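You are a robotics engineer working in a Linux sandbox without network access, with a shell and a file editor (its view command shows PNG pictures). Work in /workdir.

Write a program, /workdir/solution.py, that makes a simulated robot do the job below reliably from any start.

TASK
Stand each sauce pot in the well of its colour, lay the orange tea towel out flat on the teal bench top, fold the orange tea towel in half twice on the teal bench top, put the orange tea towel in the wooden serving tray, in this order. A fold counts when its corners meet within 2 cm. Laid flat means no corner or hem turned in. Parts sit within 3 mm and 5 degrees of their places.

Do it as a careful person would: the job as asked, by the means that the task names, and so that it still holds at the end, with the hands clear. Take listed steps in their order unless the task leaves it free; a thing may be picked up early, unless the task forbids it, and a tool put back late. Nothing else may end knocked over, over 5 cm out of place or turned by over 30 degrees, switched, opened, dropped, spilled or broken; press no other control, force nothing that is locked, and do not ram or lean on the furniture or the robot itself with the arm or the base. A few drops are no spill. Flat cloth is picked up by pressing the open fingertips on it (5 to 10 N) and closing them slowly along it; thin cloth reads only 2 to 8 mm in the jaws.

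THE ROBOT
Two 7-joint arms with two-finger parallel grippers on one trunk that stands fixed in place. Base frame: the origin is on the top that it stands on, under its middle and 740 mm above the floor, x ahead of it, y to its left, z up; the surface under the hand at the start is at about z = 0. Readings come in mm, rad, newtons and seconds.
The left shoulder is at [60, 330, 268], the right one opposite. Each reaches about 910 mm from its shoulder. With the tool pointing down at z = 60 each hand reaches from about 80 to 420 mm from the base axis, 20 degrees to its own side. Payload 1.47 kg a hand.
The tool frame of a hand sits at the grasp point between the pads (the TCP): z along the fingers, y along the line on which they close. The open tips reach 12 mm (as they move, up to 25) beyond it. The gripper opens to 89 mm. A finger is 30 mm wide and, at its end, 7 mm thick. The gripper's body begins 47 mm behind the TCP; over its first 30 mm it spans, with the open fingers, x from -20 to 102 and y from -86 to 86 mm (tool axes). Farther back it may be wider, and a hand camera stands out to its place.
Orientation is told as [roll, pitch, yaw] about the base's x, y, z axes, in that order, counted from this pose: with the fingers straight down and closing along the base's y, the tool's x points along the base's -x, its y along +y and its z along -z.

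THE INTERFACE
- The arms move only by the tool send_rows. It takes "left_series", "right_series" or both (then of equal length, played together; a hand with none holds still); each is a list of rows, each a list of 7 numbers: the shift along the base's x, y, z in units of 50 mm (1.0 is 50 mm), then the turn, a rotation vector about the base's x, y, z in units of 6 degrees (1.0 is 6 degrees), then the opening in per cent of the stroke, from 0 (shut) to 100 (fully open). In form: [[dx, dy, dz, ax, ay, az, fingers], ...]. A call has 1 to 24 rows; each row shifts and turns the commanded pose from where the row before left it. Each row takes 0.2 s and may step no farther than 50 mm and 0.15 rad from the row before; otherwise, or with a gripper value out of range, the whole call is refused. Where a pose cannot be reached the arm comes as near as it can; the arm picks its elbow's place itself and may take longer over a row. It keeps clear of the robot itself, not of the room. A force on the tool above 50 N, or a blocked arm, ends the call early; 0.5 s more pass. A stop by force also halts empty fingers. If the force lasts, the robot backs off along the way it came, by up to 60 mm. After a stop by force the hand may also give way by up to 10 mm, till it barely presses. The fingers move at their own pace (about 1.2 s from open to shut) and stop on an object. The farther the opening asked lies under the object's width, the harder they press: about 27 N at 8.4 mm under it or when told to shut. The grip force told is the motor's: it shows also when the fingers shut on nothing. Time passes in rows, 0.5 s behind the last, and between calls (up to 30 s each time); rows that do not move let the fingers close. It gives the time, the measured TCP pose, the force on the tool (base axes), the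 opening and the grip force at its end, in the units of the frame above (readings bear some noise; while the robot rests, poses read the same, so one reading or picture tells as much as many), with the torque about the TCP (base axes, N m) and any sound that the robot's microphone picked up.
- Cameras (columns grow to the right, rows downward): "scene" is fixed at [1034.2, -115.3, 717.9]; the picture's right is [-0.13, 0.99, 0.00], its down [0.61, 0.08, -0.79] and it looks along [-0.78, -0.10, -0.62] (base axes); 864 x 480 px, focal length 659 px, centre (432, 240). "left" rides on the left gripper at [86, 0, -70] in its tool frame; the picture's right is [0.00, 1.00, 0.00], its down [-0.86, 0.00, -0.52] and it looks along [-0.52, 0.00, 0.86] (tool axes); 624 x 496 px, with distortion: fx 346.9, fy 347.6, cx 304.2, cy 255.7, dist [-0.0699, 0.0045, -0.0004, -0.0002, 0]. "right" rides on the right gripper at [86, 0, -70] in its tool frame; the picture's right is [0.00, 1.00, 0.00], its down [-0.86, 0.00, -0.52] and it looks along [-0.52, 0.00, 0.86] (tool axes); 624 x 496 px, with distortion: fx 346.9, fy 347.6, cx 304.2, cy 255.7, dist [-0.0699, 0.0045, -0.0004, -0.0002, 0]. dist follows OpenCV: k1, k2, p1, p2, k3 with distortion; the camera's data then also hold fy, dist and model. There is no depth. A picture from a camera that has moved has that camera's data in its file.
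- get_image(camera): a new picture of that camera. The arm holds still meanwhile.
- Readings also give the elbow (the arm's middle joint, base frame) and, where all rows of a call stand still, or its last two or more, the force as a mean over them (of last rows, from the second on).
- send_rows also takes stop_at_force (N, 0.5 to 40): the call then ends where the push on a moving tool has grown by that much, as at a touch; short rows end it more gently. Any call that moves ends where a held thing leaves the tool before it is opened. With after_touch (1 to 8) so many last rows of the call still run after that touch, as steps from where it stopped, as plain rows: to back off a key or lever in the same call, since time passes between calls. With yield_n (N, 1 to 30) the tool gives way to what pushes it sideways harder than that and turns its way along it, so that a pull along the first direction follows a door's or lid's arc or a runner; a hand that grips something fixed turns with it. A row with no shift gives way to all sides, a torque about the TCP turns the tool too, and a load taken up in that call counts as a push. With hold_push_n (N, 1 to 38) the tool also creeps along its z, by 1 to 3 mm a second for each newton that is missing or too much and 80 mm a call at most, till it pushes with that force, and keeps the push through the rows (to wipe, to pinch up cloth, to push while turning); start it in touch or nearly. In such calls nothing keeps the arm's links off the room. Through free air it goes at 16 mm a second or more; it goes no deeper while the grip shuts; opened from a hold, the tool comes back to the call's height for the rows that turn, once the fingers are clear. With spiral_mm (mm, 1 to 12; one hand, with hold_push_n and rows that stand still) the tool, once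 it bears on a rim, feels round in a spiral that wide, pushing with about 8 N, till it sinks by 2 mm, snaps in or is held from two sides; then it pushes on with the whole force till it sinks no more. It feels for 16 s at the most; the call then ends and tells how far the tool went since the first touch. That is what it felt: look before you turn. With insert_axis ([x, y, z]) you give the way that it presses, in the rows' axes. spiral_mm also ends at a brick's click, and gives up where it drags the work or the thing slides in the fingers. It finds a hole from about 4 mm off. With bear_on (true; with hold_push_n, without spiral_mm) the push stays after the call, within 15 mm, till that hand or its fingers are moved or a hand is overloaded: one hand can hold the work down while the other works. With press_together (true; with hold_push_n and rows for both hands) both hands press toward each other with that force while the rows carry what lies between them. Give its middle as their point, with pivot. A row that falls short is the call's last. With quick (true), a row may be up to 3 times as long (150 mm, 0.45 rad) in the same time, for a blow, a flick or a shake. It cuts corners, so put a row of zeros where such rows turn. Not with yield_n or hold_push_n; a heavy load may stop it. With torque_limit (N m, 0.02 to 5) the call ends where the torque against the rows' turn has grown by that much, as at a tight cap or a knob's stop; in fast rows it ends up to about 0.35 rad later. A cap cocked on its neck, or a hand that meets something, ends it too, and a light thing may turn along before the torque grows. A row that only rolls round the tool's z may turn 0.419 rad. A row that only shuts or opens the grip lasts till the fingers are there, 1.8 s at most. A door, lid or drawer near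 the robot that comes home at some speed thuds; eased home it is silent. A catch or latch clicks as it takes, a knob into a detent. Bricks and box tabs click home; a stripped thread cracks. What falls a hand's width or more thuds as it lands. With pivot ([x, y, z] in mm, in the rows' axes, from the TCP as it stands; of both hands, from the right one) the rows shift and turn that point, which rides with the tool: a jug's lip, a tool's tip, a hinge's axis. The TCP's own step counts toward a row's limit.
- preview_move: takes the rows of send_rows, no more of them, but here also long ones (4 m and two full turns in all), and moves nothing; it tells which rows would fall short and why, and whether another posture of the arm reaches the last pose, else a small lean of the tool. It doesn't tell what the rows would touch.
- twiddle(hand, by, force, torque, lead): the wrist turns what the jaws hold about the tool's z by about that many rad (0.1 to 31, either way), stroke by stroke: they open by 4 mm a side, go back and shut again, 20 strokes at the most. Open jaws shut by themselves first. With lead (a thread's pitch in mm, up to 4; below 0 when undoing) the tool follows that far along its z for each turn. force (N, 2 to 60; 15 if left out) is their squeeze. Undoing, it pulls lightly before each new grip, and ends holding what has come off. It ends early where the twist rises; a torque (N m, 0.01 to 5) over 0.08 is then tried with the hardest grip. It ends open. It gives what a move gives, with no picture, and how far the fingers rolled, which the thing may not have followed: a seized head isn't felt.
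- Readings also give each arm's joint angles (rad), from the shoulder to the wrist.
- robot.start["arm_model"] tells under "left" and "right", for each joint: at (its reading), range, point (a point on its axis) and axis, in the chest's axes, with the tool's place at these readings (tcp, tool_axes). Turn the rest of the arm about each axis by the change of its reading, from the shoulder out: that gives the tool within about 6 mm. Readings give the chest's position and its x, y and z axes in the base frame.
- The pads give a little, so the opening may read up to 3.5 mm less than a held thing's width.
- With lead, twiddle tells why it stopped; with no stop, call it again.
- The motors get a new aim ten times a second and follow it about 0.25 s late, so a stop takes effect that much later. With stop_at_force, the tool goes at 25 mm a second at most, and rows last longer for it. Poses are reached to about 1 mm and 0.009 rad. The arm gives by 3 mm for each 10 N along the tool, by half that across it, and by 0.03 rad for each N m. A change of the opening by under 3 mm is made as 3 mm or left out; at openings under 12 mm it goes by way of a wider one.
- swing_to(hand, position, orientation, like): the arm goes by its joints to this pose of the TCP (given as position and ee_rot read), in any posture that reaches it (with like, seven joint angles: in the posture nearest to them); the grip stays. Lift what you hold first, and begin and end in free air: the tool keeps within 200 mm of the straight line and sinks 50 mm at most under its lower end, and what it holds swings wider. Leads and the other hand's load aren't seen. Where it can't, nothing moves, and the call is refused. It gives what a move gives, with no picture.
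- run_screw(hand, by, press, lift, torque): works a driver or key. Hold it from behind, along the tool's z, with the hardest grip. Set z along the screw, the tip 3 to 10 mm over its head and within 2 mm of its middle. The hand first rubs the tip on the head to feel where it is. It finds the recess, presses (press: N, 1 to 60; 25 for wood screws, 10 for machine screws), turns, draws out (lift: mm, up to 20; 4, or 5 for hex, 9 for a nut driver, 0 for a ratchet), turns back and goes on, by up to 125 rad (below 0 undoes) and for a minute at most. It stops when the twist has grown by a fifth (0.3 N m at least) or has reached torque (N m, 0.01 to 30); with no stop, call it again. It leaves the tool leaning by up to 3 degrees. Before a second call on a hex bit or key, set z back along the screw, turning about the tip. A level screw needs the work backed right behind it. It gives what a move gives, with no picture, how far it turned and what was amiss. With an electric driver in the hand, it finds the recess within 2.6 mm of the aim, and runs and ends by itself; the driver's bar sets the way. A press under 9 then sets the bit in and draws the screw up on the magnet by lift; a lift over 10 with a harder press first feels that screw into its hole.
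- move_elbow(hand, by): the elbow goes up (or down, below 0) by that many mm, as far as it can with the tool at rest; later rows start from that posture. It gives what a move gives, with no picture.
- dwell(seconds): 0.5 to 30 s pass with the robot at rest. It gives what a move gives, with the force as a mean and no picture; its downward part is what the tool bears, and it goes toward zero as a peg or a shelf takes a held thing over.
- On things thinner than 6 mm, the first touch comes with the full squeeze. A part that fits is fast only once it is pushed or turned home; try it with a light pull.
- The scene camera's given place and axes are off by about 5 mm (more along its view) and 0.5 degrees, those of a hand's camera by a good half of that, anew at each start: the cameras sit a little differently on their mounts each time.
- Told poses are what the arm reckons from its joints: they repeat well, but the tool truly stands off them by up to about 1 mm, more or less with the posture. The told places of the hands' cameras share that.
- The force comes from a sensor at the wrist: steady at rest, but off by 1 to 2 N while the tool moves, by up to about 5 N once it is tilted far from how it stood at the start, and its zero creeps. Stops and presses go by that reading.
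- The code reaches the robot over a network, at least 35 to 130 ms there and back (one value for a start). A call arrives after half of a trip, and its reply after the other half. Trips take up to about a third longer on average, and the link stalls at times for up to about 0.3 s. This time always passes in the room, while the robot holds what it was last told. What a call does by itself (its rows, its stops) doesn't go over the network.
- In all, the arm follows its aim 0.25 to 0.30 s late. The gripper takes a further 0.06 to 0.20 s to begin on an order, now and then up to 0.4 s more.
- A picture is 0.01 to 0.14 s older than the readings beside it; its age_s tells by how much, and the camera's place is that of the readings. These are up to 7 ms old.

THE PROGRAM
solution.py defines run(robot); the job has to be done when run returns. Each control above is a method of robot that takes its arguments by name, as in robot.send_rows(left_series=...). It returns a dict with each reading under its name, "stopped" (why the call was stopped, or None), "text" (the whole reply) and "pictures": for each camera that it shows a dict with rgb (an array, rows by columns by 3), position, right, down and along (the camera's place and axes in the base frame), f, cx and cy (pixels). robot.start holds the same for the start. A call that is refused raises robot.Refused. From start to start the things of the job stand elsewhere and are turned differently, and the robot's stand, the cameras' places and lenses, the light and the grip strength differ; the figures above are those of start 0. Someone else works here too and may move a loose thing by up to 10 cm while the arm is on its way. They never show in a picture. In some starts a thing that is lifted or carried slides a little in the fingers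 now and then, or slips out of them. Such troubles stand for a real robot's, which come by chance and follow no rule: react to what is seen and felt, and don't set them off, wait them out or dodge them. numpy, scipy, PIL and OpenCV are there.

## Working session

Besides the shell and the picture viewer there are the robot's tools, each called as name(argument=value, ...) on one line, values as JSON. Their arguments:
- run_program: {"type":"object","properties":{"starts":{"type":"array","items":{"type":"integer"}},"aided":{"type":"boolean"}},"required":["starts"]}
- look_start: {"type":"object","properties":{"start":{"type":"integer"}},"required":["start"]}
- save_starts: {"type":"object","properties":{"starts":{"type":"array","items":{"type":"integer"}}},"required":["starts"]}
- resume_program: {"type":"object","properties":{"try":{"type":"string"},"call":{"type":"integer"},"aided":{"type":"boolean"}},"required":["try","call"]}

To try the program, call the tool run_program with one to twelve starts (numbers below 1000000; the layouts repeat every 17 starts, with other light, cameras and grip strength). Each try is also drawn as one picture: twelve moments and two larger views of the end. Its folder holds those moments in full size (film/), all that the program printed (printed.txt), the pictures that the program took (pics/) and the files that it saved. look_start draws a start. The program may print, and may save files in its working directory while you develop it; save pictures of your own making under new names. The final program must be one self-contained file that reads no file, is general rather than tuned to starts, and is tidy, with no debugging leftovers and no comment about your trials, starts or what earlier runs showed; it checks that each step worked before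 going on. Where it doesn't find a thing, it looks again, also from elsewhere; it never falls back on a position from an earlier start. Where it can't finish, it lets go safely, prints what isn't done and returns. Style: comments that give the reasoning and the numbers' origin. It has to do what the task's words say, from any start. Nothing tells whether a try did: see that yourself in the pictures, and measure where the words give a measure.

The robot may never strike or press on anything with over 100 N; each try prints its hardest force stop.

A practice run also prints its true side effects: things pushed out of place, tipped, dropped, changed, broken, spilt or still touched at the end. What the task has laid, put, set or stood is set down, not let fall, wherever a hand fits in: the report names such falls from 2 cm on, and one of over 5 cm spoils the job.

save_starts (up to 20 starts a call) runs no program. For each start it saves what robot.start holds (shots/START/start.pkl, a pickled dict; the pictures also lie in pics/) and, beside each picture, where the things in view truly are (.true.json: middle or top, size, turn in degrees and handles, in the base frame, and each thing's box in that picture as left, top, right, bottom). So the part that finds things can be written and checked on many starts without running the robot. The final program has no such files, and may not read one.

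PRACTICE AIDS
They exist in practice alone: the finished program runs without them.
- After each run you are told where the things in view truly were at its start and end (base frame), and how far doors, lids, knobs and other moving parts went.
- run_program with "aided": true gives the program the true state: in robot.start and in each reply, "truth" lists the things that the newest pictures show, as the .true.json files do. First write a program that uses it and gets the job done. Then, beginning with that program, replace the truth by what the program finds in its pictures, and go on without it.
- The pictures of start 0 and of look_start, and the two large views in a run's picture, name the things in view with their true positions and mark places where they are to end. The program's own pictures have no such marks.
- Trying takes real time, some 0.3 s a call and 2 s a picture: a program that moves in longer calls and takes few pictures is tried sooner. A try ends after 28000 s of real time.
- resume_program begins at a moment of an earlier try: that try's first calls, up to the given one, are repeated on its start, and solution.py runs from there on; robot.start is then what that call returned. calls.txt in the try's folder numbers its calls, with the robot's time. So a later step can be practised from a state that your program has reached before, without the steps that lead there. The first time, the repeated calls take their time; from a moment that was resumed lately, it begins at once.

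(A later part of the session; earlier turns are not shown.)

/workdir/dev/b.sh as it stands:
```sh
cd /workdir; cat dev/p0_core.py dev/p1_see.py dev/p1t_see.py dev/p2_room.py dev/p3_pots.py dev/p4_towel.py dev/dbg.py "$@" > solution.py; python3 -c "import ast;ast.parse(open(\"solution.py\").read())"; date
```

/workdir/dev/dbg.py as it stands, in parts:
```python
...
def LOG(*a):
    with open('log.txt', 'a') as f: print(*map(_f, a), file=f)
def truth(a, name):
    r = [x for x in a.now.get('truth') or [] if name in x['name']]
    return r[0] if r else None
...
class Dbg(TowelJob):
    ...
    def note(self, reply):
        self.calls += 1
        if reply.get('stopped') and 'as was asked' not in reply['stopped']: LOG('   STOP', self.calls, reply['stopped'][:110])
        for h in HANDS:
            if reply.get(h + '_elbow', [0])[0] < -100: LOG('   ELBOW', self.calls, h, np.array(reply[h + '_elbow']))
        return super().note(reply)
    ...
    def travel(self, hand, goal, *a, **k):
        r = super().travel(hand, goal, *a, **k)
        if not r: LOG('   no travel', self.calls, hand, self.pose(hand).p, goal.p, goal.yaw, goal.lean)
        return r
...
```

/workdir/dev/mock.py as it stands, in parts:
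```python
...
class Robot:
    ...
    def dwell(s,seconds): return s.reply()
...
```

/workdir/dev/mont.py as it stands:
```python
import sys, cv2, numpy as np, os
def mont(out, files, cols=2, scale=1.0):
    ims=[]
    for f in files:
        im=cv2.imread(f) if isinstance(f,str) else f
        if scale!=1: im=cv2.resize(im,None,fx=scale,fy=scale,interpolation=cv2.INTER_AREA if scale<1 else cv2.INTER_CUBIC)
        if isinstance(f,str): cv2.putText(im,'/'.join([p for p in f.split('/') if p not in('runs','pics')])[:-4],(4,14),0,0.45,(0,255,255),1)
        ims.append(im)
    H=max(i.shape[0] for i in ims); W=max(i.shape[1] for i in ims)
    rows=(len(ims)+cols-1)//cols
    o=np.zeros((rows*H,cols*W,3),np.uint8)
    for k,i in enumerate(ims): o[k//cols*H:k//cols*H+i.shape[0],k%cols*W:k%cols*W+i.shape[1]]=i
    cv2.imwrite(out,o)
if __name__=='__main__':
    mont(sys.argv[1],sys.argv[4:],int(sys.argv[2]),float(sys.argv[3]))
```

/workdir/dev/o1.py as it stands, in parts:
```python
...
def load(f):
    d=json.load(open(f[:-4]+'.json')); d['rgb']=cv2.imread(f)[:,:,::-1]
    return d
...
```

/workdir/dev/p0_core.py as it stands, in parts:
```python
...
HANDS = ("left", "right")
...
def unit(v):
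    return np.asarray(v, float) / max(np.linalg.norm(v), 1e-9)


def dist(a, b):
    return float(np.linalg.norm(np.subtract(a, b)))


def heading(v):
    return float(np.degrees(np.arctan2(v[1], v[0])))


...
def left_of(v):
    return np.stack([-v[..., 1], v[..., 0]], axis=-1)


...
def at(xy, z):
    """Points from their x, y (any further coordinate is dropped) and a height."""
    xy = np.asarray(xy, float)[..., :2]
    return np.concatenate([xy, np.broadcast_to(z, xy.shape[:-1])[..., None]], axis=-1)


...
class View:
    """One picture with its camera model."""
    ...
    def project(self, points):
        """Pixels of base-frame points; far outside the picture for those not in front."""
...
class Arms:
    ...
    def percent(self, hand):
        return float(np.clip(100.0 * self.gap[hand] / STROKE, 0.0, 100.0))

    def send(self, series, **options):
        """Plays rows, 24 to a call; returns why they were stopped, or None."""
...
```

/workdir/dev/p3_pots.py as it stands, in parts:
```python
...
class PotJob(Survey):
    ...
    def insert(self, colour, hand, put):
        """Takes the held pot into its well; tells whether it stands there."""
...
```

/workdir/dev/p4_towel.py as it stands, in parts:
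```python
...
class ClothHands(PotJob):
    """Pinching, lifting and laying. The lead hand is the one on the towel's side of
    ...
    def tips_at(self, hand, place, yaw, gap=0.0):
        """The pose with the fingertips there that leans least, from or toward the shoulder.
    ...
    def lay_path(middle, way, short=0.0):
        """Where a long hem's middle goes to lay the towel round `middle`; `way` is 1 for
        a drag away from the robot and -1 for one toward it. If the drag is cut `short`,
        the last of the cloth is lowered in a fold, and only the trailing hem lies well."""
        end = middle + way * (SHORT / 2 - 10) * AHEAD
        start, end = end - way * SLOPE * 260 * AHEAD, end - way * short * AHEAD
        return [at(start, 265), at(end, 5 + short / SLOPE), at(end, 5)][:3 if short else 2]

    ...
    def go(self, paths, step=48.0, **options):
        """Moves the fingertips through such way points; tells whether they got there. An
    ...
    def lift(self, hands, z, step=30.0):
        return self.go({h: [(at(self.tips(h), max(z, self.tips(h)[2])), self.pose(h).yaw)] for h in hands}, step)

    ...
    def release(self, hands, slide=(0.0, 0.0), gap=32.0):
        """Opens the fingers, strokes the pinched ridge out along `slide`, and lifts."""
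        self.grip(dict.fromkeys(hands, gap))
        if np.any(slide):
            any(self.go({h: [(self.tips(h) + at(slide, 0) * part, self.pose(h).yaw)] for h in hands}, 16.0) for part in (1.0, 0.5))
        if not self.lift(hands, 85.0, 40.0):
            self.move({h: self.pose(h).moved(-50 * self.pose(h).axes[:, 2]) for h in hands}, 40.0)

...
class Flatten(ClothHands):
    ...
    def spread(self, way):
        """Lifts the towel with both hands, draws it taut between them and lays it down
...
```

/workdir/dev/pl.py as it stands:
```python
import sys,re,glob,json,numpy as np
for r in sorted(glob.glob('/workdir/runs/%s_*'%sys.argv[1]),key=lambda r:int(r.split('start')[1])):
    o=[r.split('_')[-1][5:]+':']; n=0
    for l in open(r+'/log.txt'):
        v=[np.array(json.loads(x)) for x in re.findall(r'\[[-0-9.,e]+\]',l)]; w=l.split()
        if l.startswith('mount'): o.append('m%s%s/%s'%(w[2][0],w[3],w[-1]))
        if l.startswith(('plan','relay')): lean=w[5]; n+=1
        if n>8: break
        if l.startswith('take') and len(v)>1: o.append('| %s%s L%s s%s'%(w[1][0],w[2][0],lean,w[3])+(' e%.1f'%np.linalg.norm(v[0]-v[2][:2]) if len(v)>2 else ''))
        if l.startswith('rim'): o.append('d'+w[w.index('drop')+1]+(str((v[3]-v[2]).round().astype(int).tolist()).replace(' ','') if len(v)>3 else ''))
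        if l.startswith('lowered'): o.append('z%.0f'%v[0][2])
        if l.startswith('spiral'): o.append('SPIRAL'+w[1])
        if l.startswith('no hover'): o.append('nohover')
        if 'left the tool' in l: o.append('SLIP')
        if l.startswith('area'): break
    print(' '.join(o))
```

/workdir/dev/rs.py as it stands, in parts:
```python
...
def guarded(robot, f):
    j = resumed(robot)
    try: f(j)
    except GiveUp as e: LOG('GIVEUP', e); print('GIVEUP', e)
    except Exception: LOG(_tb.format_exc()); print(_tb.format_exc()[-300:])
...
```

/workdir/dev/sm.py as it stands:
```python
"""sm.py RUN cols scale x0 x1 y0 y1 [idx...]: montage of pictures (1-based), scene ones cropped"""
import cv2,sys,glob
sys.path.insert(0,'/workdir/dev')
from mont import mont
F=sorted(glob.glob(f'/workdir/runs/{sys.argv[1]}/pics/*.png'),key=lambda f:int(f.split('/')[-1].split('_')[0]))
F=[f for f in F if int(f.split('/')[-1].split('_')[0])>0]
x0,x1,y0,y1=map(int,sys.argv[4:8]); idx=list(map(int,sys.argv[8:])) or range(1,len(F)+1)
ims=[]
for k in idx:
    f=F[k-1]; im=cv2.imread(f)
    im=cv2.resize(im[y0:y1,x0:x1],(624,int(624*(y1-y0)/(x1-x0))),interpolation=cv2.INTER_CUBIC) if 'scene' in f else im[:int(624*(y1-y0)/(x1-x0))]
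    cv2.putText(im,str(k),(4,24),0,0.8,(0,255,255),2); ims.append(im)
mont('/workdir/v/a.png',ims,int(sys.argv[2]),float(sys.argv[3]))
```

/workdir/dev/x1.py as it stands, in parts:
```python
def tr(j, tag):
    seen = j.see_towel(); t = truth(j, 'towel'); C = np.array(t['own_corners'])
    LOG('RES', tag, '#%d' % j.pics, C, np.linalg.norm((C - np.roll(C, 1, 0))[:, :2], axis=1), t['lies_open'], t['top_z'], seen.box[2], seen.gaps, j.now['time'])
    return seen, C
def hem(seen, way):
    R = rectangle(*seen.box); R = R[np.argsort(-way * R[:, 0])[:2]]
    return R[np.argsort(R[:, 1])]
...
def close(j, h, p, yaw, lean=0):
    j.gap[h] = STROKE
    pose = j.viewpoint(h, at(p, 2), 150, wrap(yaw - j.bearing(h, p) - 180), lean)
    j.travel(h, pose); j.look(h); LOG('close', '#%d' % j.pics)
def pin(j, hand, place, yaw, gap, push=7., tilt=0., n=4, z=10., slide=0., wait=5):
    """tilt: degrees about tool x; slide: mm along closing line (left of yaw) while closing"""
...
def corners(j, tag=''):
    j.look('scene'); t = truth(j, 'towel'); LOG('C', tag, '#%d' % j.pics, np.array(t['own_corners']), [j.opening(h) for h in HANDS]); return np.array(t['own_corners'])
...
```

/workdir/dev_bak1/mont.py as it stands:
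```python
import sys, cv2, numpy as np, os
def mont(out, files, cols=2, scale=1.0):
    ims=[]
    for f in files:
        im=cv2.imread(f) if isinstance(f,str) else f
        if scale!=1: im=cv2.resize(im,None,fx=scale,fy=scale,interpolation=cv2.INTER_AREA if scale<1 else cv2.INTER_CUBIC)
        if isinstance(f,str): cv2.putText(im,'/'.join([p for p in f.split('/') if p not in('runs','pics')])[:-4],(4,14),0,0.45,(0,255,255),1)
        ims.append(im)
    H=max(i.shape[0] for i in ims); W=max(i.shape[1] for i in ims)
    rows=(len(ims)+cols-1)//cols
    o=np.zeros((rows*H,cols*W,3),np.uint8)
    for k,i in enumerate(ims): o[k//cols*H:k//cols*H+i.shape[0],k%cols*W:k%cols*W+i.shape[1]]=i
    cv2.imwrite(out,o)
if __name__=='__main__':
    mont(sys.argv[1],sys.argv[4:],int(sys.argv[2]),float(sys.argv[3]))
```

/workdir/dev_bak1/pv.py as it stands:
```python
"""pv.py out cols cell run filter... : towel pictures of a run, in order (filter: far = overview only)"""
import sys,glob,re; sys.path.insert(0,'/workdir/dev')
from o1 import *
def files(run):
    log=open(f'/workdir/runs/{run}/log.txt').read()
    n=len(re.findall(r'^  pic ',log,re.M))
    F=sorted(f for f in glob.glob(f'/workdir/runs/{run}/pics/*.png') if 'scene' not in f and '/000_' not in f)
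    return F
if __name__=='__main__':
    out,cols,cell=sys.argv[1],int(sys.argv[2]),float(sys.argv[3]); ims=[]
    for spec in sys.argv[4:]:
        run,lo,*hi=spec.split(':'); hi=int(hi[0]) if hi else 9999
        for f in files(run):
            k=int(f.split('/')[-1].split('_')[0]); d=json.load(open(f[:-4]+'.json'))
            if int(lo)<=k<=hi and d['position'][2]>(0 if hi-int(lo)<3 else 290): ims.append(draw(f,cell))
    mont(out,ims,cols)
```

View /workdir/v/a.png

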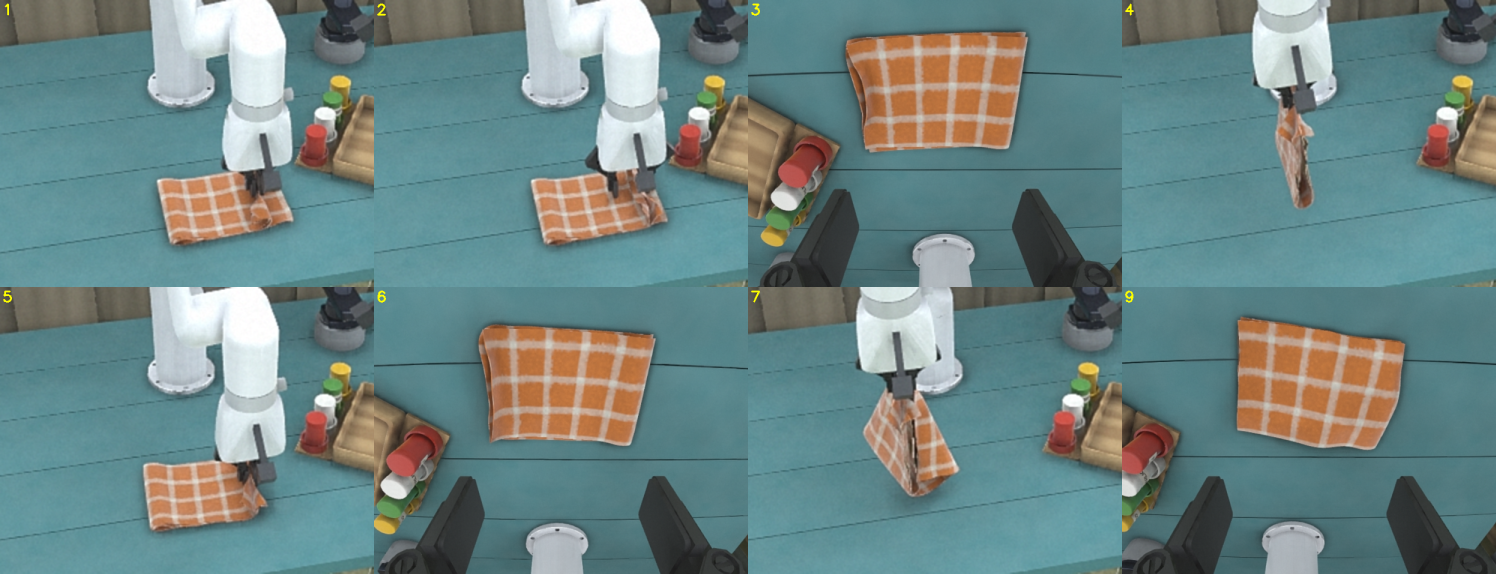

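```bash
cd /workdir; cat >> dev/xl.py <<'E'
def hem_lay(j, seen, side, way, end_in, hem_in, gap=40., slide=0., zrel=14., open_to=50., tilt=0.):
    a, b = hem(seen, side); e = unit(b - a); out = left_of(e) * np.sign(left_of(e)[0] * side)
    for h, p, d in ((j.lead, a + end_in * e, e), (j.aid, b - end_in * e, e)):
        s = np.sign(left_of(d) @ out)
        pin(j, h, p - hem_in * out, heading(d), gap, 7., -s * tilt, slide=-s * slide)
    global ZREL
    j.lay_path = lambda m, w, short=0.: [np.r_[p[:2], max(p[2], zrel)] for p in ClothHands.lay_path(m, w, short)]
    ok = j.spread(way)
    j.release(HANDS, gap=open_to)
    return tr(j, (ok, side, way, end_in, hem_in, gap, slide, zrel))[0]
E
cat dev/xl.py - > dev/x1.py <<'E'
def exp(j):
    j.last_seen = np.array([378., -405.]); seen = tr(j, 'start')[0]
    seen = hem_lay(j, seen, 1, 1, 45., 38.)
    seen = hem_lay(j, seen, -1, -1, 50., 14.)
    seen = hem_lay(j, seen, -1, 1, 50., 14.)
    seen = hem_lay(j, seen, -1, -1, 35., 30., gap=30.)
def run(robot): guarded(robot, exp)
E
python3 dev/rs.py dev/x1.py 017_start17:704; grep -B8 FOLD1 runs/017_start17/log.txt | cut -c1-230
```

```text
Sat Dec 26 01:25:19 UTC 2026
017_start17 ['450', '704.2', 's', 'preview_move']
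  pinch right [301,-604] 94 0 -> [304,-605,2] 2.3 630
  pic #63 left t 632 (0.276 ([398,-300] 177 [244,143]) [2.5,10.1,5.9,50.9] 0.532) {16 [[551,-241,1],[541,-621,14],[304,-629,1],[279,-235,4]] 0.96}
  corner left [279,-233] 94.6 1.31 True
  pinch left [292,-255] 87.1 0 -> [293,-256,4] 3.5 639
  span 351 -1 (2.3 2.3) 646
  scene 418 {315 [[384,-218,55],[392,-602,58],[390,-608,298],[389,-228,315]] 0.08}
  lay 0 0 (0.487 0.0405)
  pic #65 right t 664 (1.01 ([372,-403] 91.1 [398,278]) [10.2,7.3,5.6,8.5] 1) {12 [[504,-207,1],[506,-595,12],[236,-601,1],[231,-215,6]] 1}
FOLD1 664
```

resume_program(try="017_start17", call=450, aided=true)

```text
start 17: the program ran to its end; ended at 862 s after 84 calls; force stops 0; side effects: none; picture: runs/027_start17/film.png
truly, at the start (base frame, mm): wooden serving tray middle [315.0, 2.0, 16.0], turned 147.0 degrees; chilli sauce pot middle [140.0, -229.0, 30.0], turned 8.0 degrees; garlic sauce pot middle [127.0, -590.0, 30.0], turned -80.0 degrees; mint sauce pot middle [235.0, -384.0, 30.0], turned 55.0 degrees; mango sauce pot middle [4.0, -208.0, 30.0], turned 60.0 degrees; orange tea towel middle [434.0, -449.0, 29.0], its own corners [[491.0, -539.0, 7.0], [401.0, -488.0, 1.0], [467.0, -402.0, 1.0], [462.0, -511.0, 45.0]], 15% lying open; teal bench top top [200.0, -100.0, 0.0], turned 90.0 degrees; serving tray top [332.0, 28.0, 6.0], turned 147.0 degrees
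truly, at the end (base frame, mm): wooden serving tray middle [315.0, 2.0, 16.0], turned 147.0 degrees; chilli sauce pot middle [307.0, -141.0, 36.0], turned -74.0 degrees; garlic sauce pot middle [266.0, -114.0, 36.0], turned -10.0 degrees; mint sauce pot middle [226.0, -89.0, 36.0], turned 127.0 degrees; mango sauce pot middle [185.0, -61.0, 36.0], turned -47.0 degrees; orange tea towel middle [363.0, -396.0, 2.0], its own corners [[425.0, -203.0, 1.0], [487.0, -572.0, 1.0], [247.0, -597.0, 4.0], [231.0, -213.0, 1.0]], 89% lying open; teal bench top top [200.0, -100.0, 0.0], turned 90.0 degrees; serving tray top [332.0, 28.0, 6.0], turned 147.0 degrees
```

```bash
cd /workdir; grep -v '^  pic\|scene' runs/027_start17/log.txt | cut -c1-200 ; python3 dev/sm.py 027_start17 3 0.8 60 520 100 400 $(grep RES runs/027_start17/log.txt | grep -o '#[0-9]*' | tr -d '#' | tail -4) 2 4
```

```text
area 1 [392,-407] 52 43
RES start #1 [[441,-211,4],[445,-596,14],[445,-606,1],[438,-211,1]] [3,385,10,395] 0.52 14 [400,148] [11.1,9.7,2.7,3.8] 707
pin right [416,-559] 91.2 40 7 0 0 -> [419,-561,3] 2.3 720
pin left [410,-250] 91.2 40 7 0 0 -> [413,-252,3] 2.3 729
  span 314 1 (2.3 2.3) 734
  lay 30 20 (0.281 0.176)
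RES (True 1 1 45 38 40 0 14) #4 [[550,-194,1],[559,-568,1],[306,-588,1],[301,-199,4]] [249,374,254,389] 0.91 27 [405,253] [1.2,9.5,12.9,10.4] 751
pin right [313,-539] 90 40 7 -0 -0 -> [315,-542,2] 0 761
pin left [313,-234] 90 40 7 -0 -0 -> [312,-237,2] 2.3 772
   STOP 38 stopped in row 2 (right hand): the held thing left the tool; the commanded pose is now the measured one
RES (False -1 -1 50 14 40 0 14) #5 [[544,-176,1],[551,-550,1],[298,-583,1],[279,-195,1]] [266,374,255,388] 0.92 17 [399,274] [11.6,6.0,16.6,11.4] 782
pin right [301,-530] 92.6 40 7 -0 -0 -> [301,-531,2] 0 796
pin left [287,-232] 92.6 40 7 -0 -0 -> [287,-235,2] 2.7 808
   STOP 54 stopped in row 2 (right hand): the held thing left the tool; the commanded pose is now the measured one
RES (False -1 1 50 14 40 0 14) #6 [[516,-156,1],[539,-530,1],[290,-577,1],[252,-192,1]] [266,375,253,387] 0.93 17 [399,277] [16.0,5.7,16.3,11.6] 819
pin right [307,-538] 95.5 30 7 -0 -0 -> [307,-538,2] 2 828
pin left [275,-211] 95.5 30 7 -0 -0 -> [275,-213,2] 2.3 836
  span 335 -1 (2.3 2) 843
  lay 0 0 (0.472 0.0551)
RES (True -1 -1 35 30 30 0 14) #8 [[425,-203,1],[487,-572,1],[247,-597,4],[231,-213,1]] [194,374,241,384] 0.89 20 [402,253] [5.1,18.9,17.1,11.0] 862
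```

View /workdir/v/a.png

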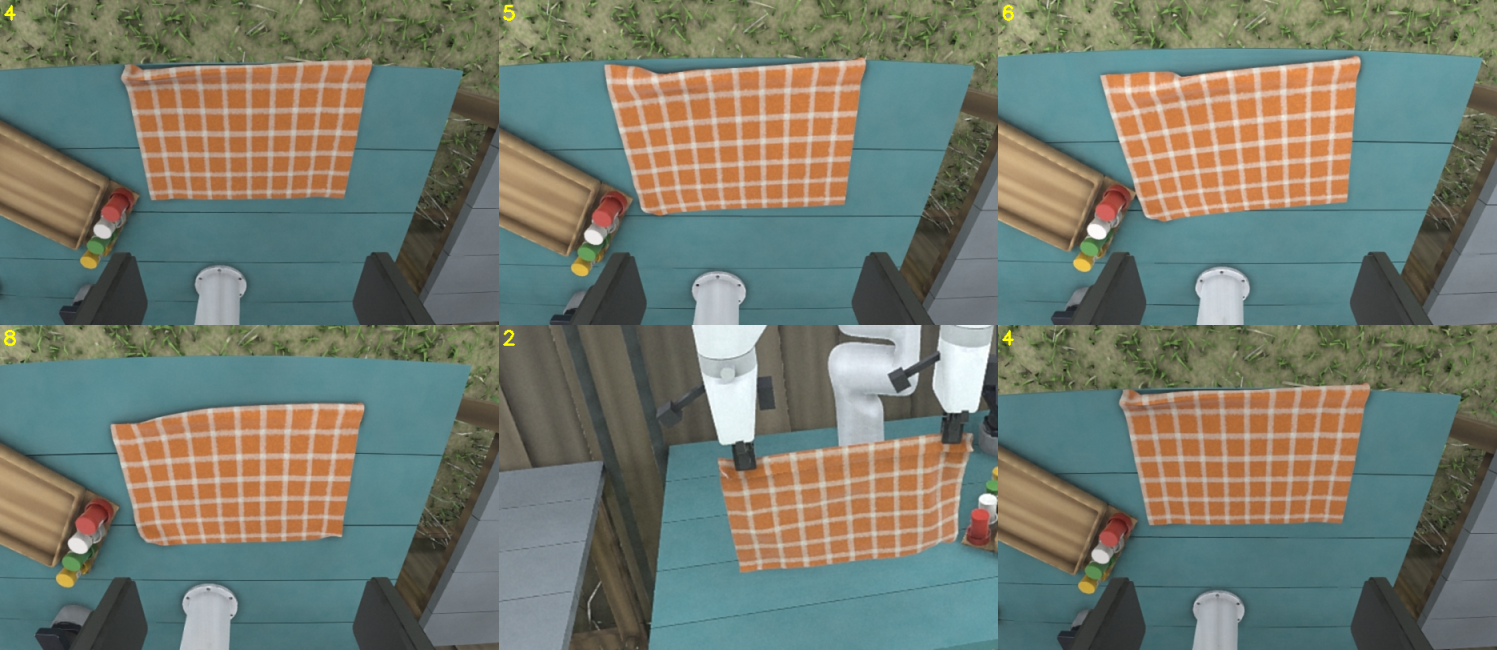

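```bash
cd /workdir; cat dev/xl.py - > dev/x1.py <<'E'
def exp(j):
    h = 'right'; c = np.array([447., -604.]); out = unit([1., -1.]); yaw = heading(out) - 90
    def shot():
        close(j, h, c, 100., 0); t = truth(j, 'towel'); LOG(np.array(t['own_corners']), j.now['time'])
    shot()
    for push, wait in ((5., 3), (20., 20)):
        j.gap[h] = 6.
        j.travel(h, j.tips_at(h, at(c - 45 * out, 60), yaw, 6.))
        j.go({h: [(at(c - 45 * out, 9), yaw), (at(c - 8 * out, 7), yaw)]}, 8.)
        j.send({h: [[0.] * 6 + [j.percent(h)]] * (wait + 3)}, hold_push_n=push)
        corners(j, 'pressed'); j.lift([h], 70.); shot()
    j.note(j.robot.dwell(seconds=20)); corners(j)
def run(robot): guarded(robot, exp)
E
python3 dev/rs.py dev/x1.py 017_start17:704
```

```text
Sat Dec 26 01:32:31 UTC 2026
017_start17 ['450', '704.2', 's', 'preview_move']
```

resume_program(try="017_start17", call=450, aided=true)

```text
start 17: the program ran to its end; ended at 761 s after 23 calls; force stops 0; side effects: none; picture: runs/028_start17/film.png
truly, at the start (base frame, mm): wooden serving tray middle [315.0, 2.0, 16.0], turned 147.0 degrees; chilli sauce pot middle [140.0, -229.0, 30.0], turned 8.0 degrees; garlic sauce pot middle [127.0, -590.0, 30.0], turned -80.0 degrees; mint sauce pot middle [235.0, -384.0, 30.0], turned 55.0 degrees; mango sauce pot middle [4.0, -208.0, 30.0], turned 60.0 degrees; orange tea towel middle [434.0, -449.0, 29.0], its own corners [[491.0, -539.0, 7.0], [401.0, -488.0, 1.0], [467.0, -402.0, 1.0], [462.0, -511.0, 45.0]], 15% lying open; teal bench top top [200.0, -100.0, 0.0], turned 90.0 degrees; serving tray top [332.0, 28.0, 6.0], turned 147.0 degrees
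truly, at the end (base frame, mm): wooden serving tray middle [315.0, 2.0, 16.0], turned 147.0 degrees; chilli sauce pot middle [307.0, -141.0, 36.0], turned -74.0 degrees; garlic sauce pot middle [266.0, -114.0, 36.0], turned -10.0 degrees; mint sauce pot middle [226.0, -89.0, 36.0], turned 127.0 degrees; mango sauce pot middle [185.0, -61.0, 36.0], turned -47.0 degrees; orange tea towel middle [382.0, -408.0, 2.0], its own corners [[441.0, -212.0, 4.0], [450.0, -602.0, 10.0], [447.0, -607.0, 1.0], [438.0, -211.0, 1.0]], 53% lying open; teal bench top top [200.0, -100.0, 0.0], turned 90.0 degrees; serving tray top [332.0, 28.0, 6.0], turned 147.0 degrees
```

```bash
cd /workdir; cat runs/028_start17/log.txt | cut -c1-200 ; python3 dev/sm.py 028_start17 3 0.8 60 520 100 400 1 3 5
```

```text
area 1 [392,-407] 52 43
close #1
[[441,-211,4],[445,-596,14],[445,-606,1],[438,-211,1]] 708
C pressed #2 [[441,-211,4],[450,-604,1],[445,-606,1],[438,-211,1]] (39.8 5.5)
close #3
[[441,-211,4],[448,-601,10],[445,-606,1],[438,-211,1]] 722
C pressed #4 [[441,-212,4],[452,-605,1],[448,-607,0],[439,-211,1]] (39.8 5.1)
   OFF 18 right [440,-598,84] [443,-600,95] 225 [0.0,0.0]
close #5
[[441,-212,4],[450,-602,10],[447,-607,1],[438,-211,1]] 740
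C  #6 [[441,-212,4],[450,-602,10],[447,-607,1],[438,-211,1]] (39.8 88.9)
```

View /workdir/v/a.png

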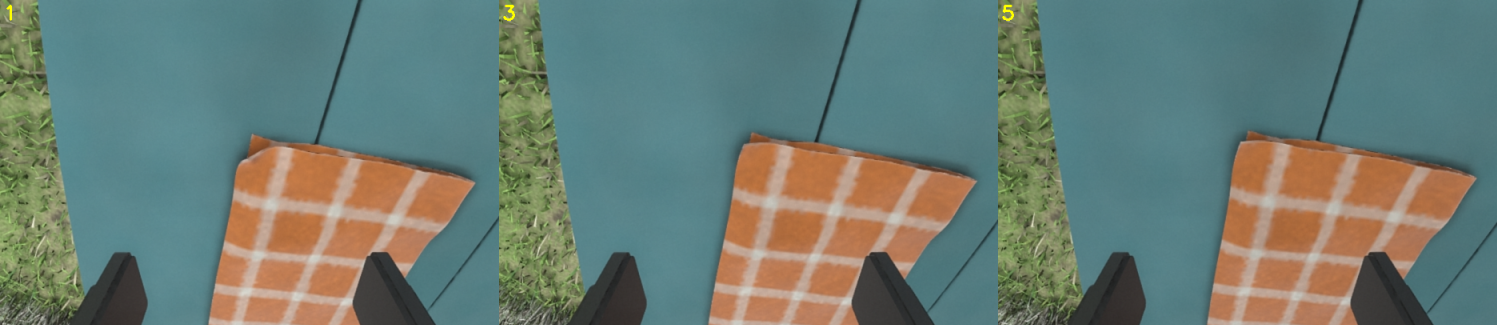

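```bash
cd /workdir; python3 - <<'E'
import re,glob
for d in sorted(glob.glob('runs/017_start*')):
    out=[];last=None
    for l in open(d+'/log.txt'):
        w=l.split()
        if l.startswith('  pic'):
            m=re.search(r'\] ([0-9.]+)\}',l); last=m and m.group(1)
        if l.startswith('FLATTEN'): out.append('| (%s) %s'%(last,w[1][0].upper()))
        elif w[:1]==['length']: out.append('L'+w[1].split('.')[0])
        elif w[:1]==['span']: out.append('s'+w[1])
        elif w[:1]==['UNREACHABLE']: out.append('U')
        elif w[:1]==['STOP']: out.append('x')
        elif w[:1]==['pinch'] and float(w[-2])<1.2: out.append('o')
        elif w[:1]==['options'] and w[1]=='()': out.append('noD')
    print(d[-2:],' '.join(out))
E
python3 dev/pl.py 017 | grep -A30 -E 'start(19|31)' | head -5; for s in 19 31; do echo == $s; grep -v '^mount\|^rim\|^check' runs/017_start$s/log.txt | cut -c1-210 | head -24; done
```

```text
17 | (0.15) H L208 | (0.31) T L326 s378 noD | (0.63) H s390 | (0.7) H s385 | (0.75) H s376 | (0.75) H | (0.73) H | (0.73) H s383 | (0.77) H s369 x | (0.95) H s351
18 | (0.19) H L219 | (0.26) T L258 | (0.3) T L325 s409 s354 | (0.43) T L342 s427 s351 | (0.44) T L262 | (0.26) T L337 o | (0.47) T o | (0.48) H L370 s442 s347 | (0.41) T L319 s421 s361
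19 x
20 | (0.25) H L321 s410 s345 | (0.59) T L371 s444 s338 | (0.42) T L395 s445 s360 | (0.47) T L313 s445 s346 | (0.43) T L327 s443 s341 | (0.49) T L366 s444 s351
21 | (0.14) H L250 | (0.36) T L290 | (0.33) T L284 | (0.42) T L377 s444 noD | (0.46) T L304 s443 s300 | (0.46) T L352 s436 s340 | (0.41) T L365 s443 s330
22 | (0.26) H L350 s443 s340 | (0.9) T L376 | (0.37) T | (0.29) H o | (0.3) H L364 s443 s339 | (0.41) T L332 s428 s326 | (0.44) T L336 s414 s306 | (0.36) T L261 | (0.36) T L237
23 | (0.22) H L243 | (0.28) T L303 s376 noD | (0.81) H s350 | (0.95) H s356 | (0.98) H U U U | (0.94) H s350 | (0.96) H s354 | (0.9) H s356 | (0.8) H s355 | (0.82) H s356 | (0.81) H s343 | (0.76) H s358
24 | (0.25) H L257 | (0.31) T L261 | (0.38) T L304 s390 noD | (0.63) H s346 | (0.95) H s354 | (0.98) H s348 | (0.94) H L344 | (0.34) T L329 s389 s276 | (0.68) T L309 s375 noD | (0.73) H s343
25 | (0.23) H L252 | (0.39) T L324 s419 s360 | (0.86) H s309 | (0.91) H s362 | (0.87) H L353 s416 s342 | (0.84) H s339 | (0.97) H s350 | (0.97) H s349 | (0.95) H s353 | (0.96) H U U U
29 | (0.25) H L271 | (0.3) T L232 | (0.28) T L376 s443 noD | (0.45) T L362 s443 s341 | (0.89) H s313 U U | (0.8) H s301 | (0.85) H L353 s444 s345 | (0.41) T L282 | (0.36) T L333 s404 s324
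30 | (0.23) H L260 | (0.31) T L314 s427 s326 | (0.42) T L371 s444 s346 | (0.5) T L303 s372 noD | (0.37) T L362 s442 noD | (0.41) T L270 | (0.34) T L371 s435 s350
31 x x
== 19
survey 15.9 [[-128,652],[-140,640],[-160,392],[-156,-636],[-144,-648],[-128,-652],[536,-644],[548,-632],[552,636],[540,648]] ([311,191] 320) ((450 -354 92.7 0 40) (450 -354 51.5 0 90)) ((red ([12,-232] 0)) (whi
plan yellow left [274,-87,56] 117 0 [384,33,62] 137 56.5
take yellow left 1 [276,-89] [274,-87] {[275,-89,30] 0}
lowered [-0.21,0.0,-0.3] [0.2,0.2,1.1] True
plan green left [41.1,-78.1,56.0] 87.3 0 [414,69,62] 194 86.2
take green left 1 [39.6,-81.4] [41.1,-78.1] {[38.0,-81.0,30.0] 0}
   STOP 67 stopped in row 6 (left hand): the held thing left the tool; the commanded pose is now the measured one
   no travel 67 left [175,-58,105] [369,58,144] 194 [0.0,0.0]
survey 118 [[-128,652],[-140,640],[-160,392],[-156,-636],[-144,-648],[-128,-652],[536,-644],[548,-632],[552,636],[540,648]] ([308,191] 319) ((456 -354 95.7 0 40) (456 -354 53.2 0 90)) ((yellow ([383,32] 6)) (re
plan green right [172,-49,56] 248 0 [414,69,62] 228 118
   swivel right 30 0.0259 0.691
take green right 0.561 [185,-24] [172,-49] {[166,-48,17] 89}
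take green right 0.479 [164,-39] [172,-49] {[166,-48,17] 89}
survey 154 [[-128,652],[-140,640],[-160,392],[-156,-636],[-144,-648],[-128,-652],[536,-644],[548,-632],[552,636],[540,648]] ([308,191] 319) ((448 -356 91.1 0 40) (448 -356 50.6 0 90)) ((yellow ([383,32] 6)) (re
plan green right [154,-51,56] 231 -15 [412,67,62] 238 154
   swivel right 1.74 0.443 0.436
take green right 0.745 [144,-46] [155,-49] {[145,-45,17] 89}
take green right 0.528 [144,-46] [155,-49] {[145,-45,17] 89}
   swivel right 2.23 1.14 0.502
survey 191 [[-128,652],[-140,640],[-160,392],[-156,-636],[-144,-648],[-128,-652],[536,-644],[548,-632],[552,636],[540,648]] ([308,191] 319) ((452 -356 90.6 0 40) (452 -356 50.4 0 90)) ((yellow ([383,32] 6)) (re
plan green right [155,-43,56] 252 15 [416,71,62] 218 191
take green right 0.691 [144,-17] [154,-45] {[144,-42,17] 89}
take green right 0 None [154,-45] {[144,-42,17] 89}
survey 218 [[-128,652],[-140,640],[-160,392],[-156,-636],[-144,-648],[-128,-652],[536,-644],[548,-632],[552,636],[540,648]] ([308,191] 319) ((450 -354 92.7 0 40) (450 -354 51.5 0 90)) ((yellow ([383,32] 6)) (re
== 31
survey 17.1 [[-132,-756],[532,-748],[548,-732],[552,244],[548,536],[536,548],[-128,552],[-144,536],[-152,-736]] ([319,57] 116) ((422 -416 97.6 0 40) (422 -416 54.2 0 90)) ((red ([234,-544] 0)) (white ([345,-193
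   swivel left 4.3 0.465 0.2
plan red right [234,-544,56] 129 0 [181,166,62] 286 61
   swivel right 17.3 0.8 0.72
take red right 1 [233,-545] [234,-544] {[233,-545,30] 0}
   swivel right 4.02 0.655 0.301
   STOP 51 stopped in row 6 (right hand): the held thing left the tool; the commanded pose is now the measured one
   no travel 51 right [273,-516,191] [194,122,144] 286 [0.0,0.0]
   swivel right 1.73 0.0722 0.374
survey 95.5 [[-132,-756],[532,-748],[548,-732],[552,244],[548,536],[536,548],[-128,552],[-144,536],[-152,-736]] ([313,57] 116) ((422 -418 96 0 40) (422 -418 53.3 0 90)) ((red ([226,-559] 0)) (white ([344,-194] 
plan red right [223,-558,56] 166 -15 [181,164,62] 266 95.5
take red right 0.852 [220,-566] [226,-559] {[201,-570,17] 89}
   swivel right 2.65 0.196 0.396
   STOP 79 stopped in row 1 (right hand): the held thing left the tool; the commanded pose is now the measured one
   swivel right 1.65 0.0418 0.27
   swivel left 12 0.433 0.843
   swivel right 1.82 0.0632 1.39
survey 154 [[-132,-756],[532,-748],[548,-732],[552,244],[548,536],[536,548],[-128,552],[-144,536],[-152,-736]] ([313,54] 116) ((413 -418 95.2 0 40) (413 -418 52.9 0 90)) ((white ([343,-195] 0)) (green ([163,-20
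plan white right [343,-195,56] 205 0 [224,188,62] 282 154
take white right 1 [343,-194] [343,-195] {[345,-194,30] 0}
lowered [-0.1,0.2,11.0] [0.4,0.4,-0.8] True
spiral 0.2 time: 196.0
left_position: [326.9, 628.3, 381.4]
left_ee_rot: [-0.001, -0.002, -2.3]
```

```bash
cd /workdir; cat dev/pv.py dev/o1.py; python3 dev/pv.py v/a.png 6 2.2 '<options' runs/017_start18 runs/017_start20 runs/017_start21 runs/017_start22 runs/017_start25 runs/017_start29 runs/017_start30 2>&1 | tail -3
```

```text
"""pv.py out cols cell regex run ... : top views of the towel pictures whose NEXT log line matches regex (prefix < : whose previous lines do)"""
import sys,glob,re; sys.path.insert(0,'/workdir/dev')
from o1 import *
def files(run):
    L=[l for l in open(f'/workdir/runs/{run}/log.txt') if not re.match(r'   (swivel|ELBOW)|  (pairs|scene)',l)]
    F=sorted((f for f in glob.glob(f'/workdir/runs/{run}/pics/*.png') if '/000_' not in f),key=lambda f:int(f.split('/')[-1].split('_')[0]))
    I=[i for i,l in enumerate(L) if l.startswith('  pic ')]
    if '#' in L[I[0]]: F=[F[int(re.search(r'#(\d+)',L[i]).group(1))-1] for i in I]
    else: F=[f for f in F if 'scene' not in f][-len(I):]
    return [(f,L[i],L[i+1].strip(),L[i-1].strip(),' '.join(l.strip()[:12] for l in L[max(0,i-4):i] if l.startswith('  span'))) for f,i in zip(F,I)]
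if __name__=='__main__':
    out,cols,cell,pat=sys.argv[1],int(sys.argv[2]),float(sys.argv[3]),sys.argv[4]; ims=[]
    for run in sys.argv[5:]:
        for f,l,nxt,prev,span in files(run):
            if re.search(pat[1:],prev) if pat[0]=='<' else re.search(pat,nxt):
                im=draw(f,cell); cv2.putText(im,'t'+l.split()[4]+' '+span+' '+nxt[:34],(30,42),0,.4,(255,255,255),1)
                m=re.search(r'\{(\[\[.*?\]\])',l)
                if m:
                    for p in json.loads(m.group(1)): cv2.circle(im,draw.px(np.array(p[:2])),4,(0,0,255),1)
                ims.append(im)
    mont(out,ims,cols)
import sys, json, numpy as np, cv2, time
sys.path.insert(0,'/workdir/dev'); from mont import mont
exec(''.join(open('/workdir/dev/'+f).read() for f in ('p0_core.py','p1_see.py','p1t_see.py')))
def load(f):
    d=json.load(open(f[:-4]+'.json')); d['rgb']=cv2.imread(f)[:,:,::-1]
    return d
def draw(f, cell=1.3, half=(190,270), bench=rectangle(np.array([200.,-100]),0,np.array([700,1400])), tray=None):
    v=View(load(f)); o=Outline(v,bench,tray)
    mid=o.box[0] if o.found else np.array([350,-300.])
    g=Grid(mid-half,mid+half,cell)
    im=(v.sample(v.colour,at(g.xy,2)).clip(0,1)*255).astype(np.uint8)[:,:,::-1].copy()
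    px=lambda p:tuple(int(round(c)) for c in g.index(p)[::-1])
    draw.px=px
    if o.found:
        for p,fr in zip(o.points[::2],o.free[::2]):
            c,r=px(p)
            if 0<=r<im.shape[0] and 0<=c<im.shape[1]: im[r,c]=(0,255,0) if fr else (255,0,255)
        for c in o.corners:
            for s in c.sides: cv2.line(im,px(c.place),px(c.place+30*s),(255,0,0),1)
            cv2.putText(im,'%.0f/%.1f'%(c.angle,c.crooked),px(c.place),0,.35,(255,255,255),1)
        cv2.putText(im,'%.2f %s %s'%(o.area/LONG/SHORT,o.box[2].round(),o.gaps.round()),(30,28),0,0.4,(0,255,255),1)
    for x in range(-200,800,100): cv2.putText(im,str(x),(0,int(g.index((x,0))[0])+4),0,.35,(255,255,255),1)
    for y in range(-900,900,100): cv2.putText(im,'|'+str(y),(int(g.index((0,y))[1])-2,im.shape[0]-4),0,.35,(255,255,255),1)
    cv2.putText(im,'/'.join([p for p in f.split('/') if p not in('runs','pics','','workdir')])[:-4],(30,14),0,0.4,(0,255,255),1)
    return im
if __name__=='__main__':
    mont(sys.argv[1],[draw(f,cell=float(sys.argv[3])) for f in sys.argv[4:]],int(sys.argv[2]))
    L=[l for l in open(f'/workdir/runs/{run}/log.txt') if not re.match(r'   (swivel|ELBOW)|  (pairs|scene)',l)]
                  ~~~~^^^^^^^^^^^^^^^^^^^^^^^^^^^^^^^^
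FileNotFoundError: [Errno 2] No such file or directory: '/workdir/runs/runs/017_start18/log.txt'
```

View /workdir/v/a.png

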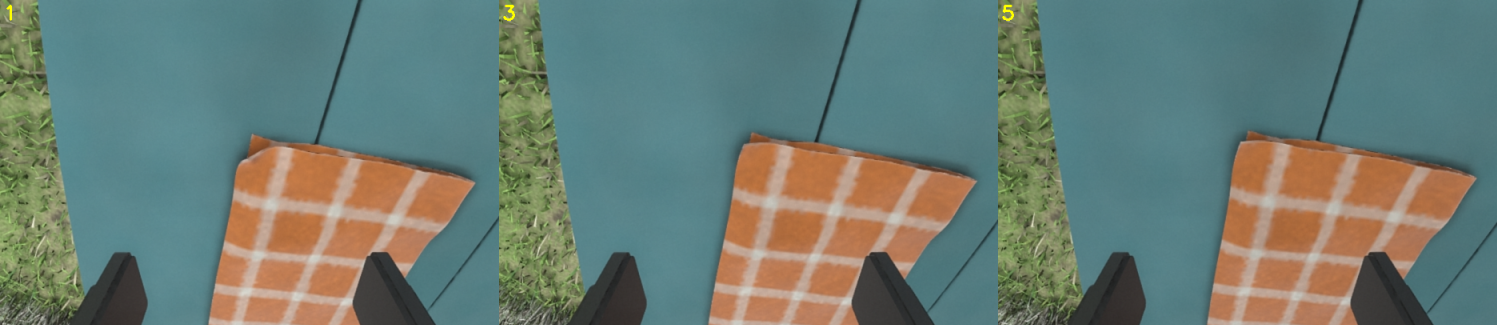

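```bash
cd /workdir; python3 dev/pv.py v/a.png 6 2.1 'options' 017_start18 017_start20 017_start21 017_start22 017_start25 017_start29 017_start30 2>&1 | tail -3
```

```text
(no output)
```

View /workdir/v/a.png

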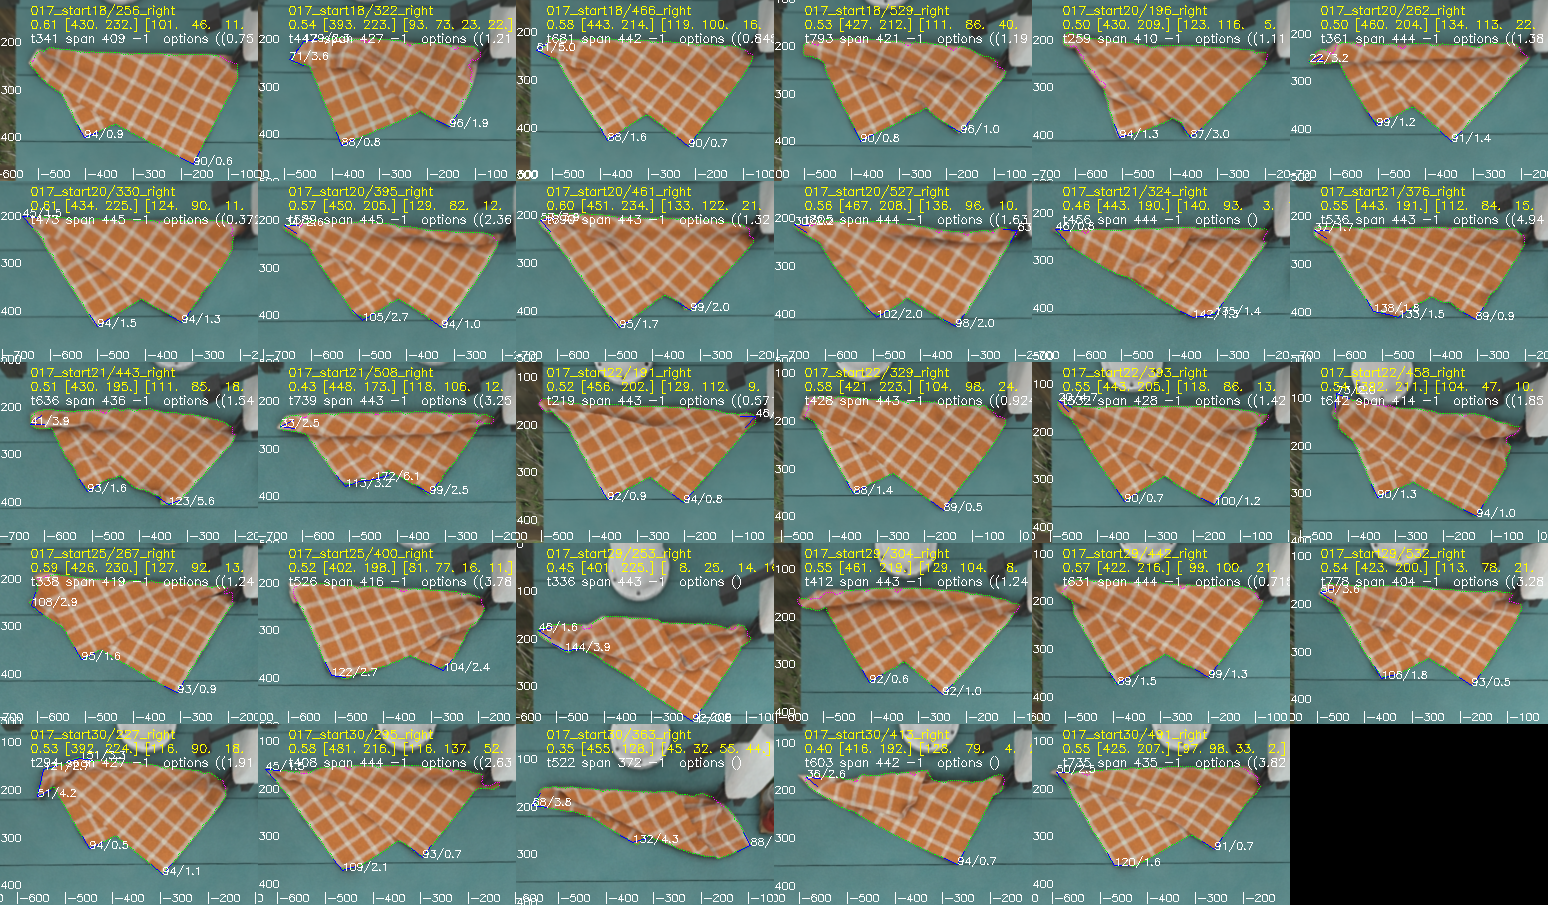

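```bash
cd /workdir; cat > dev/lp.py <<'E'
import sys,glob,re; sys.path.insert(0,'/workdir/dev')
from o1 import *
ims=[]
for run,c,t0 in (('017_start19',(144,-42),150),('017_start31',(185,-581),150),('016_start11',None,0)):
    if c is None:
        print([l[:150] for l in open(f'/workdir/runs/{run}/log.txt') if l.startswith('take')][-3:]); continue
    F=sorted(glob.glob(f'/workdir/runs/{run}/pics/*.png'),key=lambda f:int(f.split('/')[-1].split('_')[0]))
    R=[]
    for f in F[len(F)//3:]:
        v=View(load(f)); p=v.project(at(np.array(c,float),17)); d=dist(v.origin,at(np.array(c,float),17))
        if 40<p[0]<584 and 40<p[1]<420: R.append((d,f,p,v))
    R.sort(key=lambda r:r[0])
    for d,f,p,v in R[:4]+R[-2:]:
        s=347*60/d; M=np.array([[s/130,0,p[0]-s],[0,s/130,p[1]-s]])
        im=cv2.warpAffine(v.rgb[:,:,::-1].copy(),M,(260,260),flags=cv2.WARP_INVERSE_MAP|cv2.INTER_CUBIC)
        cv2.putText(im,f.split('/')[-1][:-4]+' %d'%d,(2,12),0,.45,(0,255,255),1); ims.append(im)
mont('/workdir/v/a.png',ims,6)
E
python3 dev/lp.py
```

```text
['take green left 0.617 [329,170] [292,191] {[286,189,17] 89}\n', 'take green left 0.605 [330,170] [292,190] {[286,189,17] 89}\n', 'take green left 0.63 [331,170] [290,191] {[286,189,17] 89}\n']
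```

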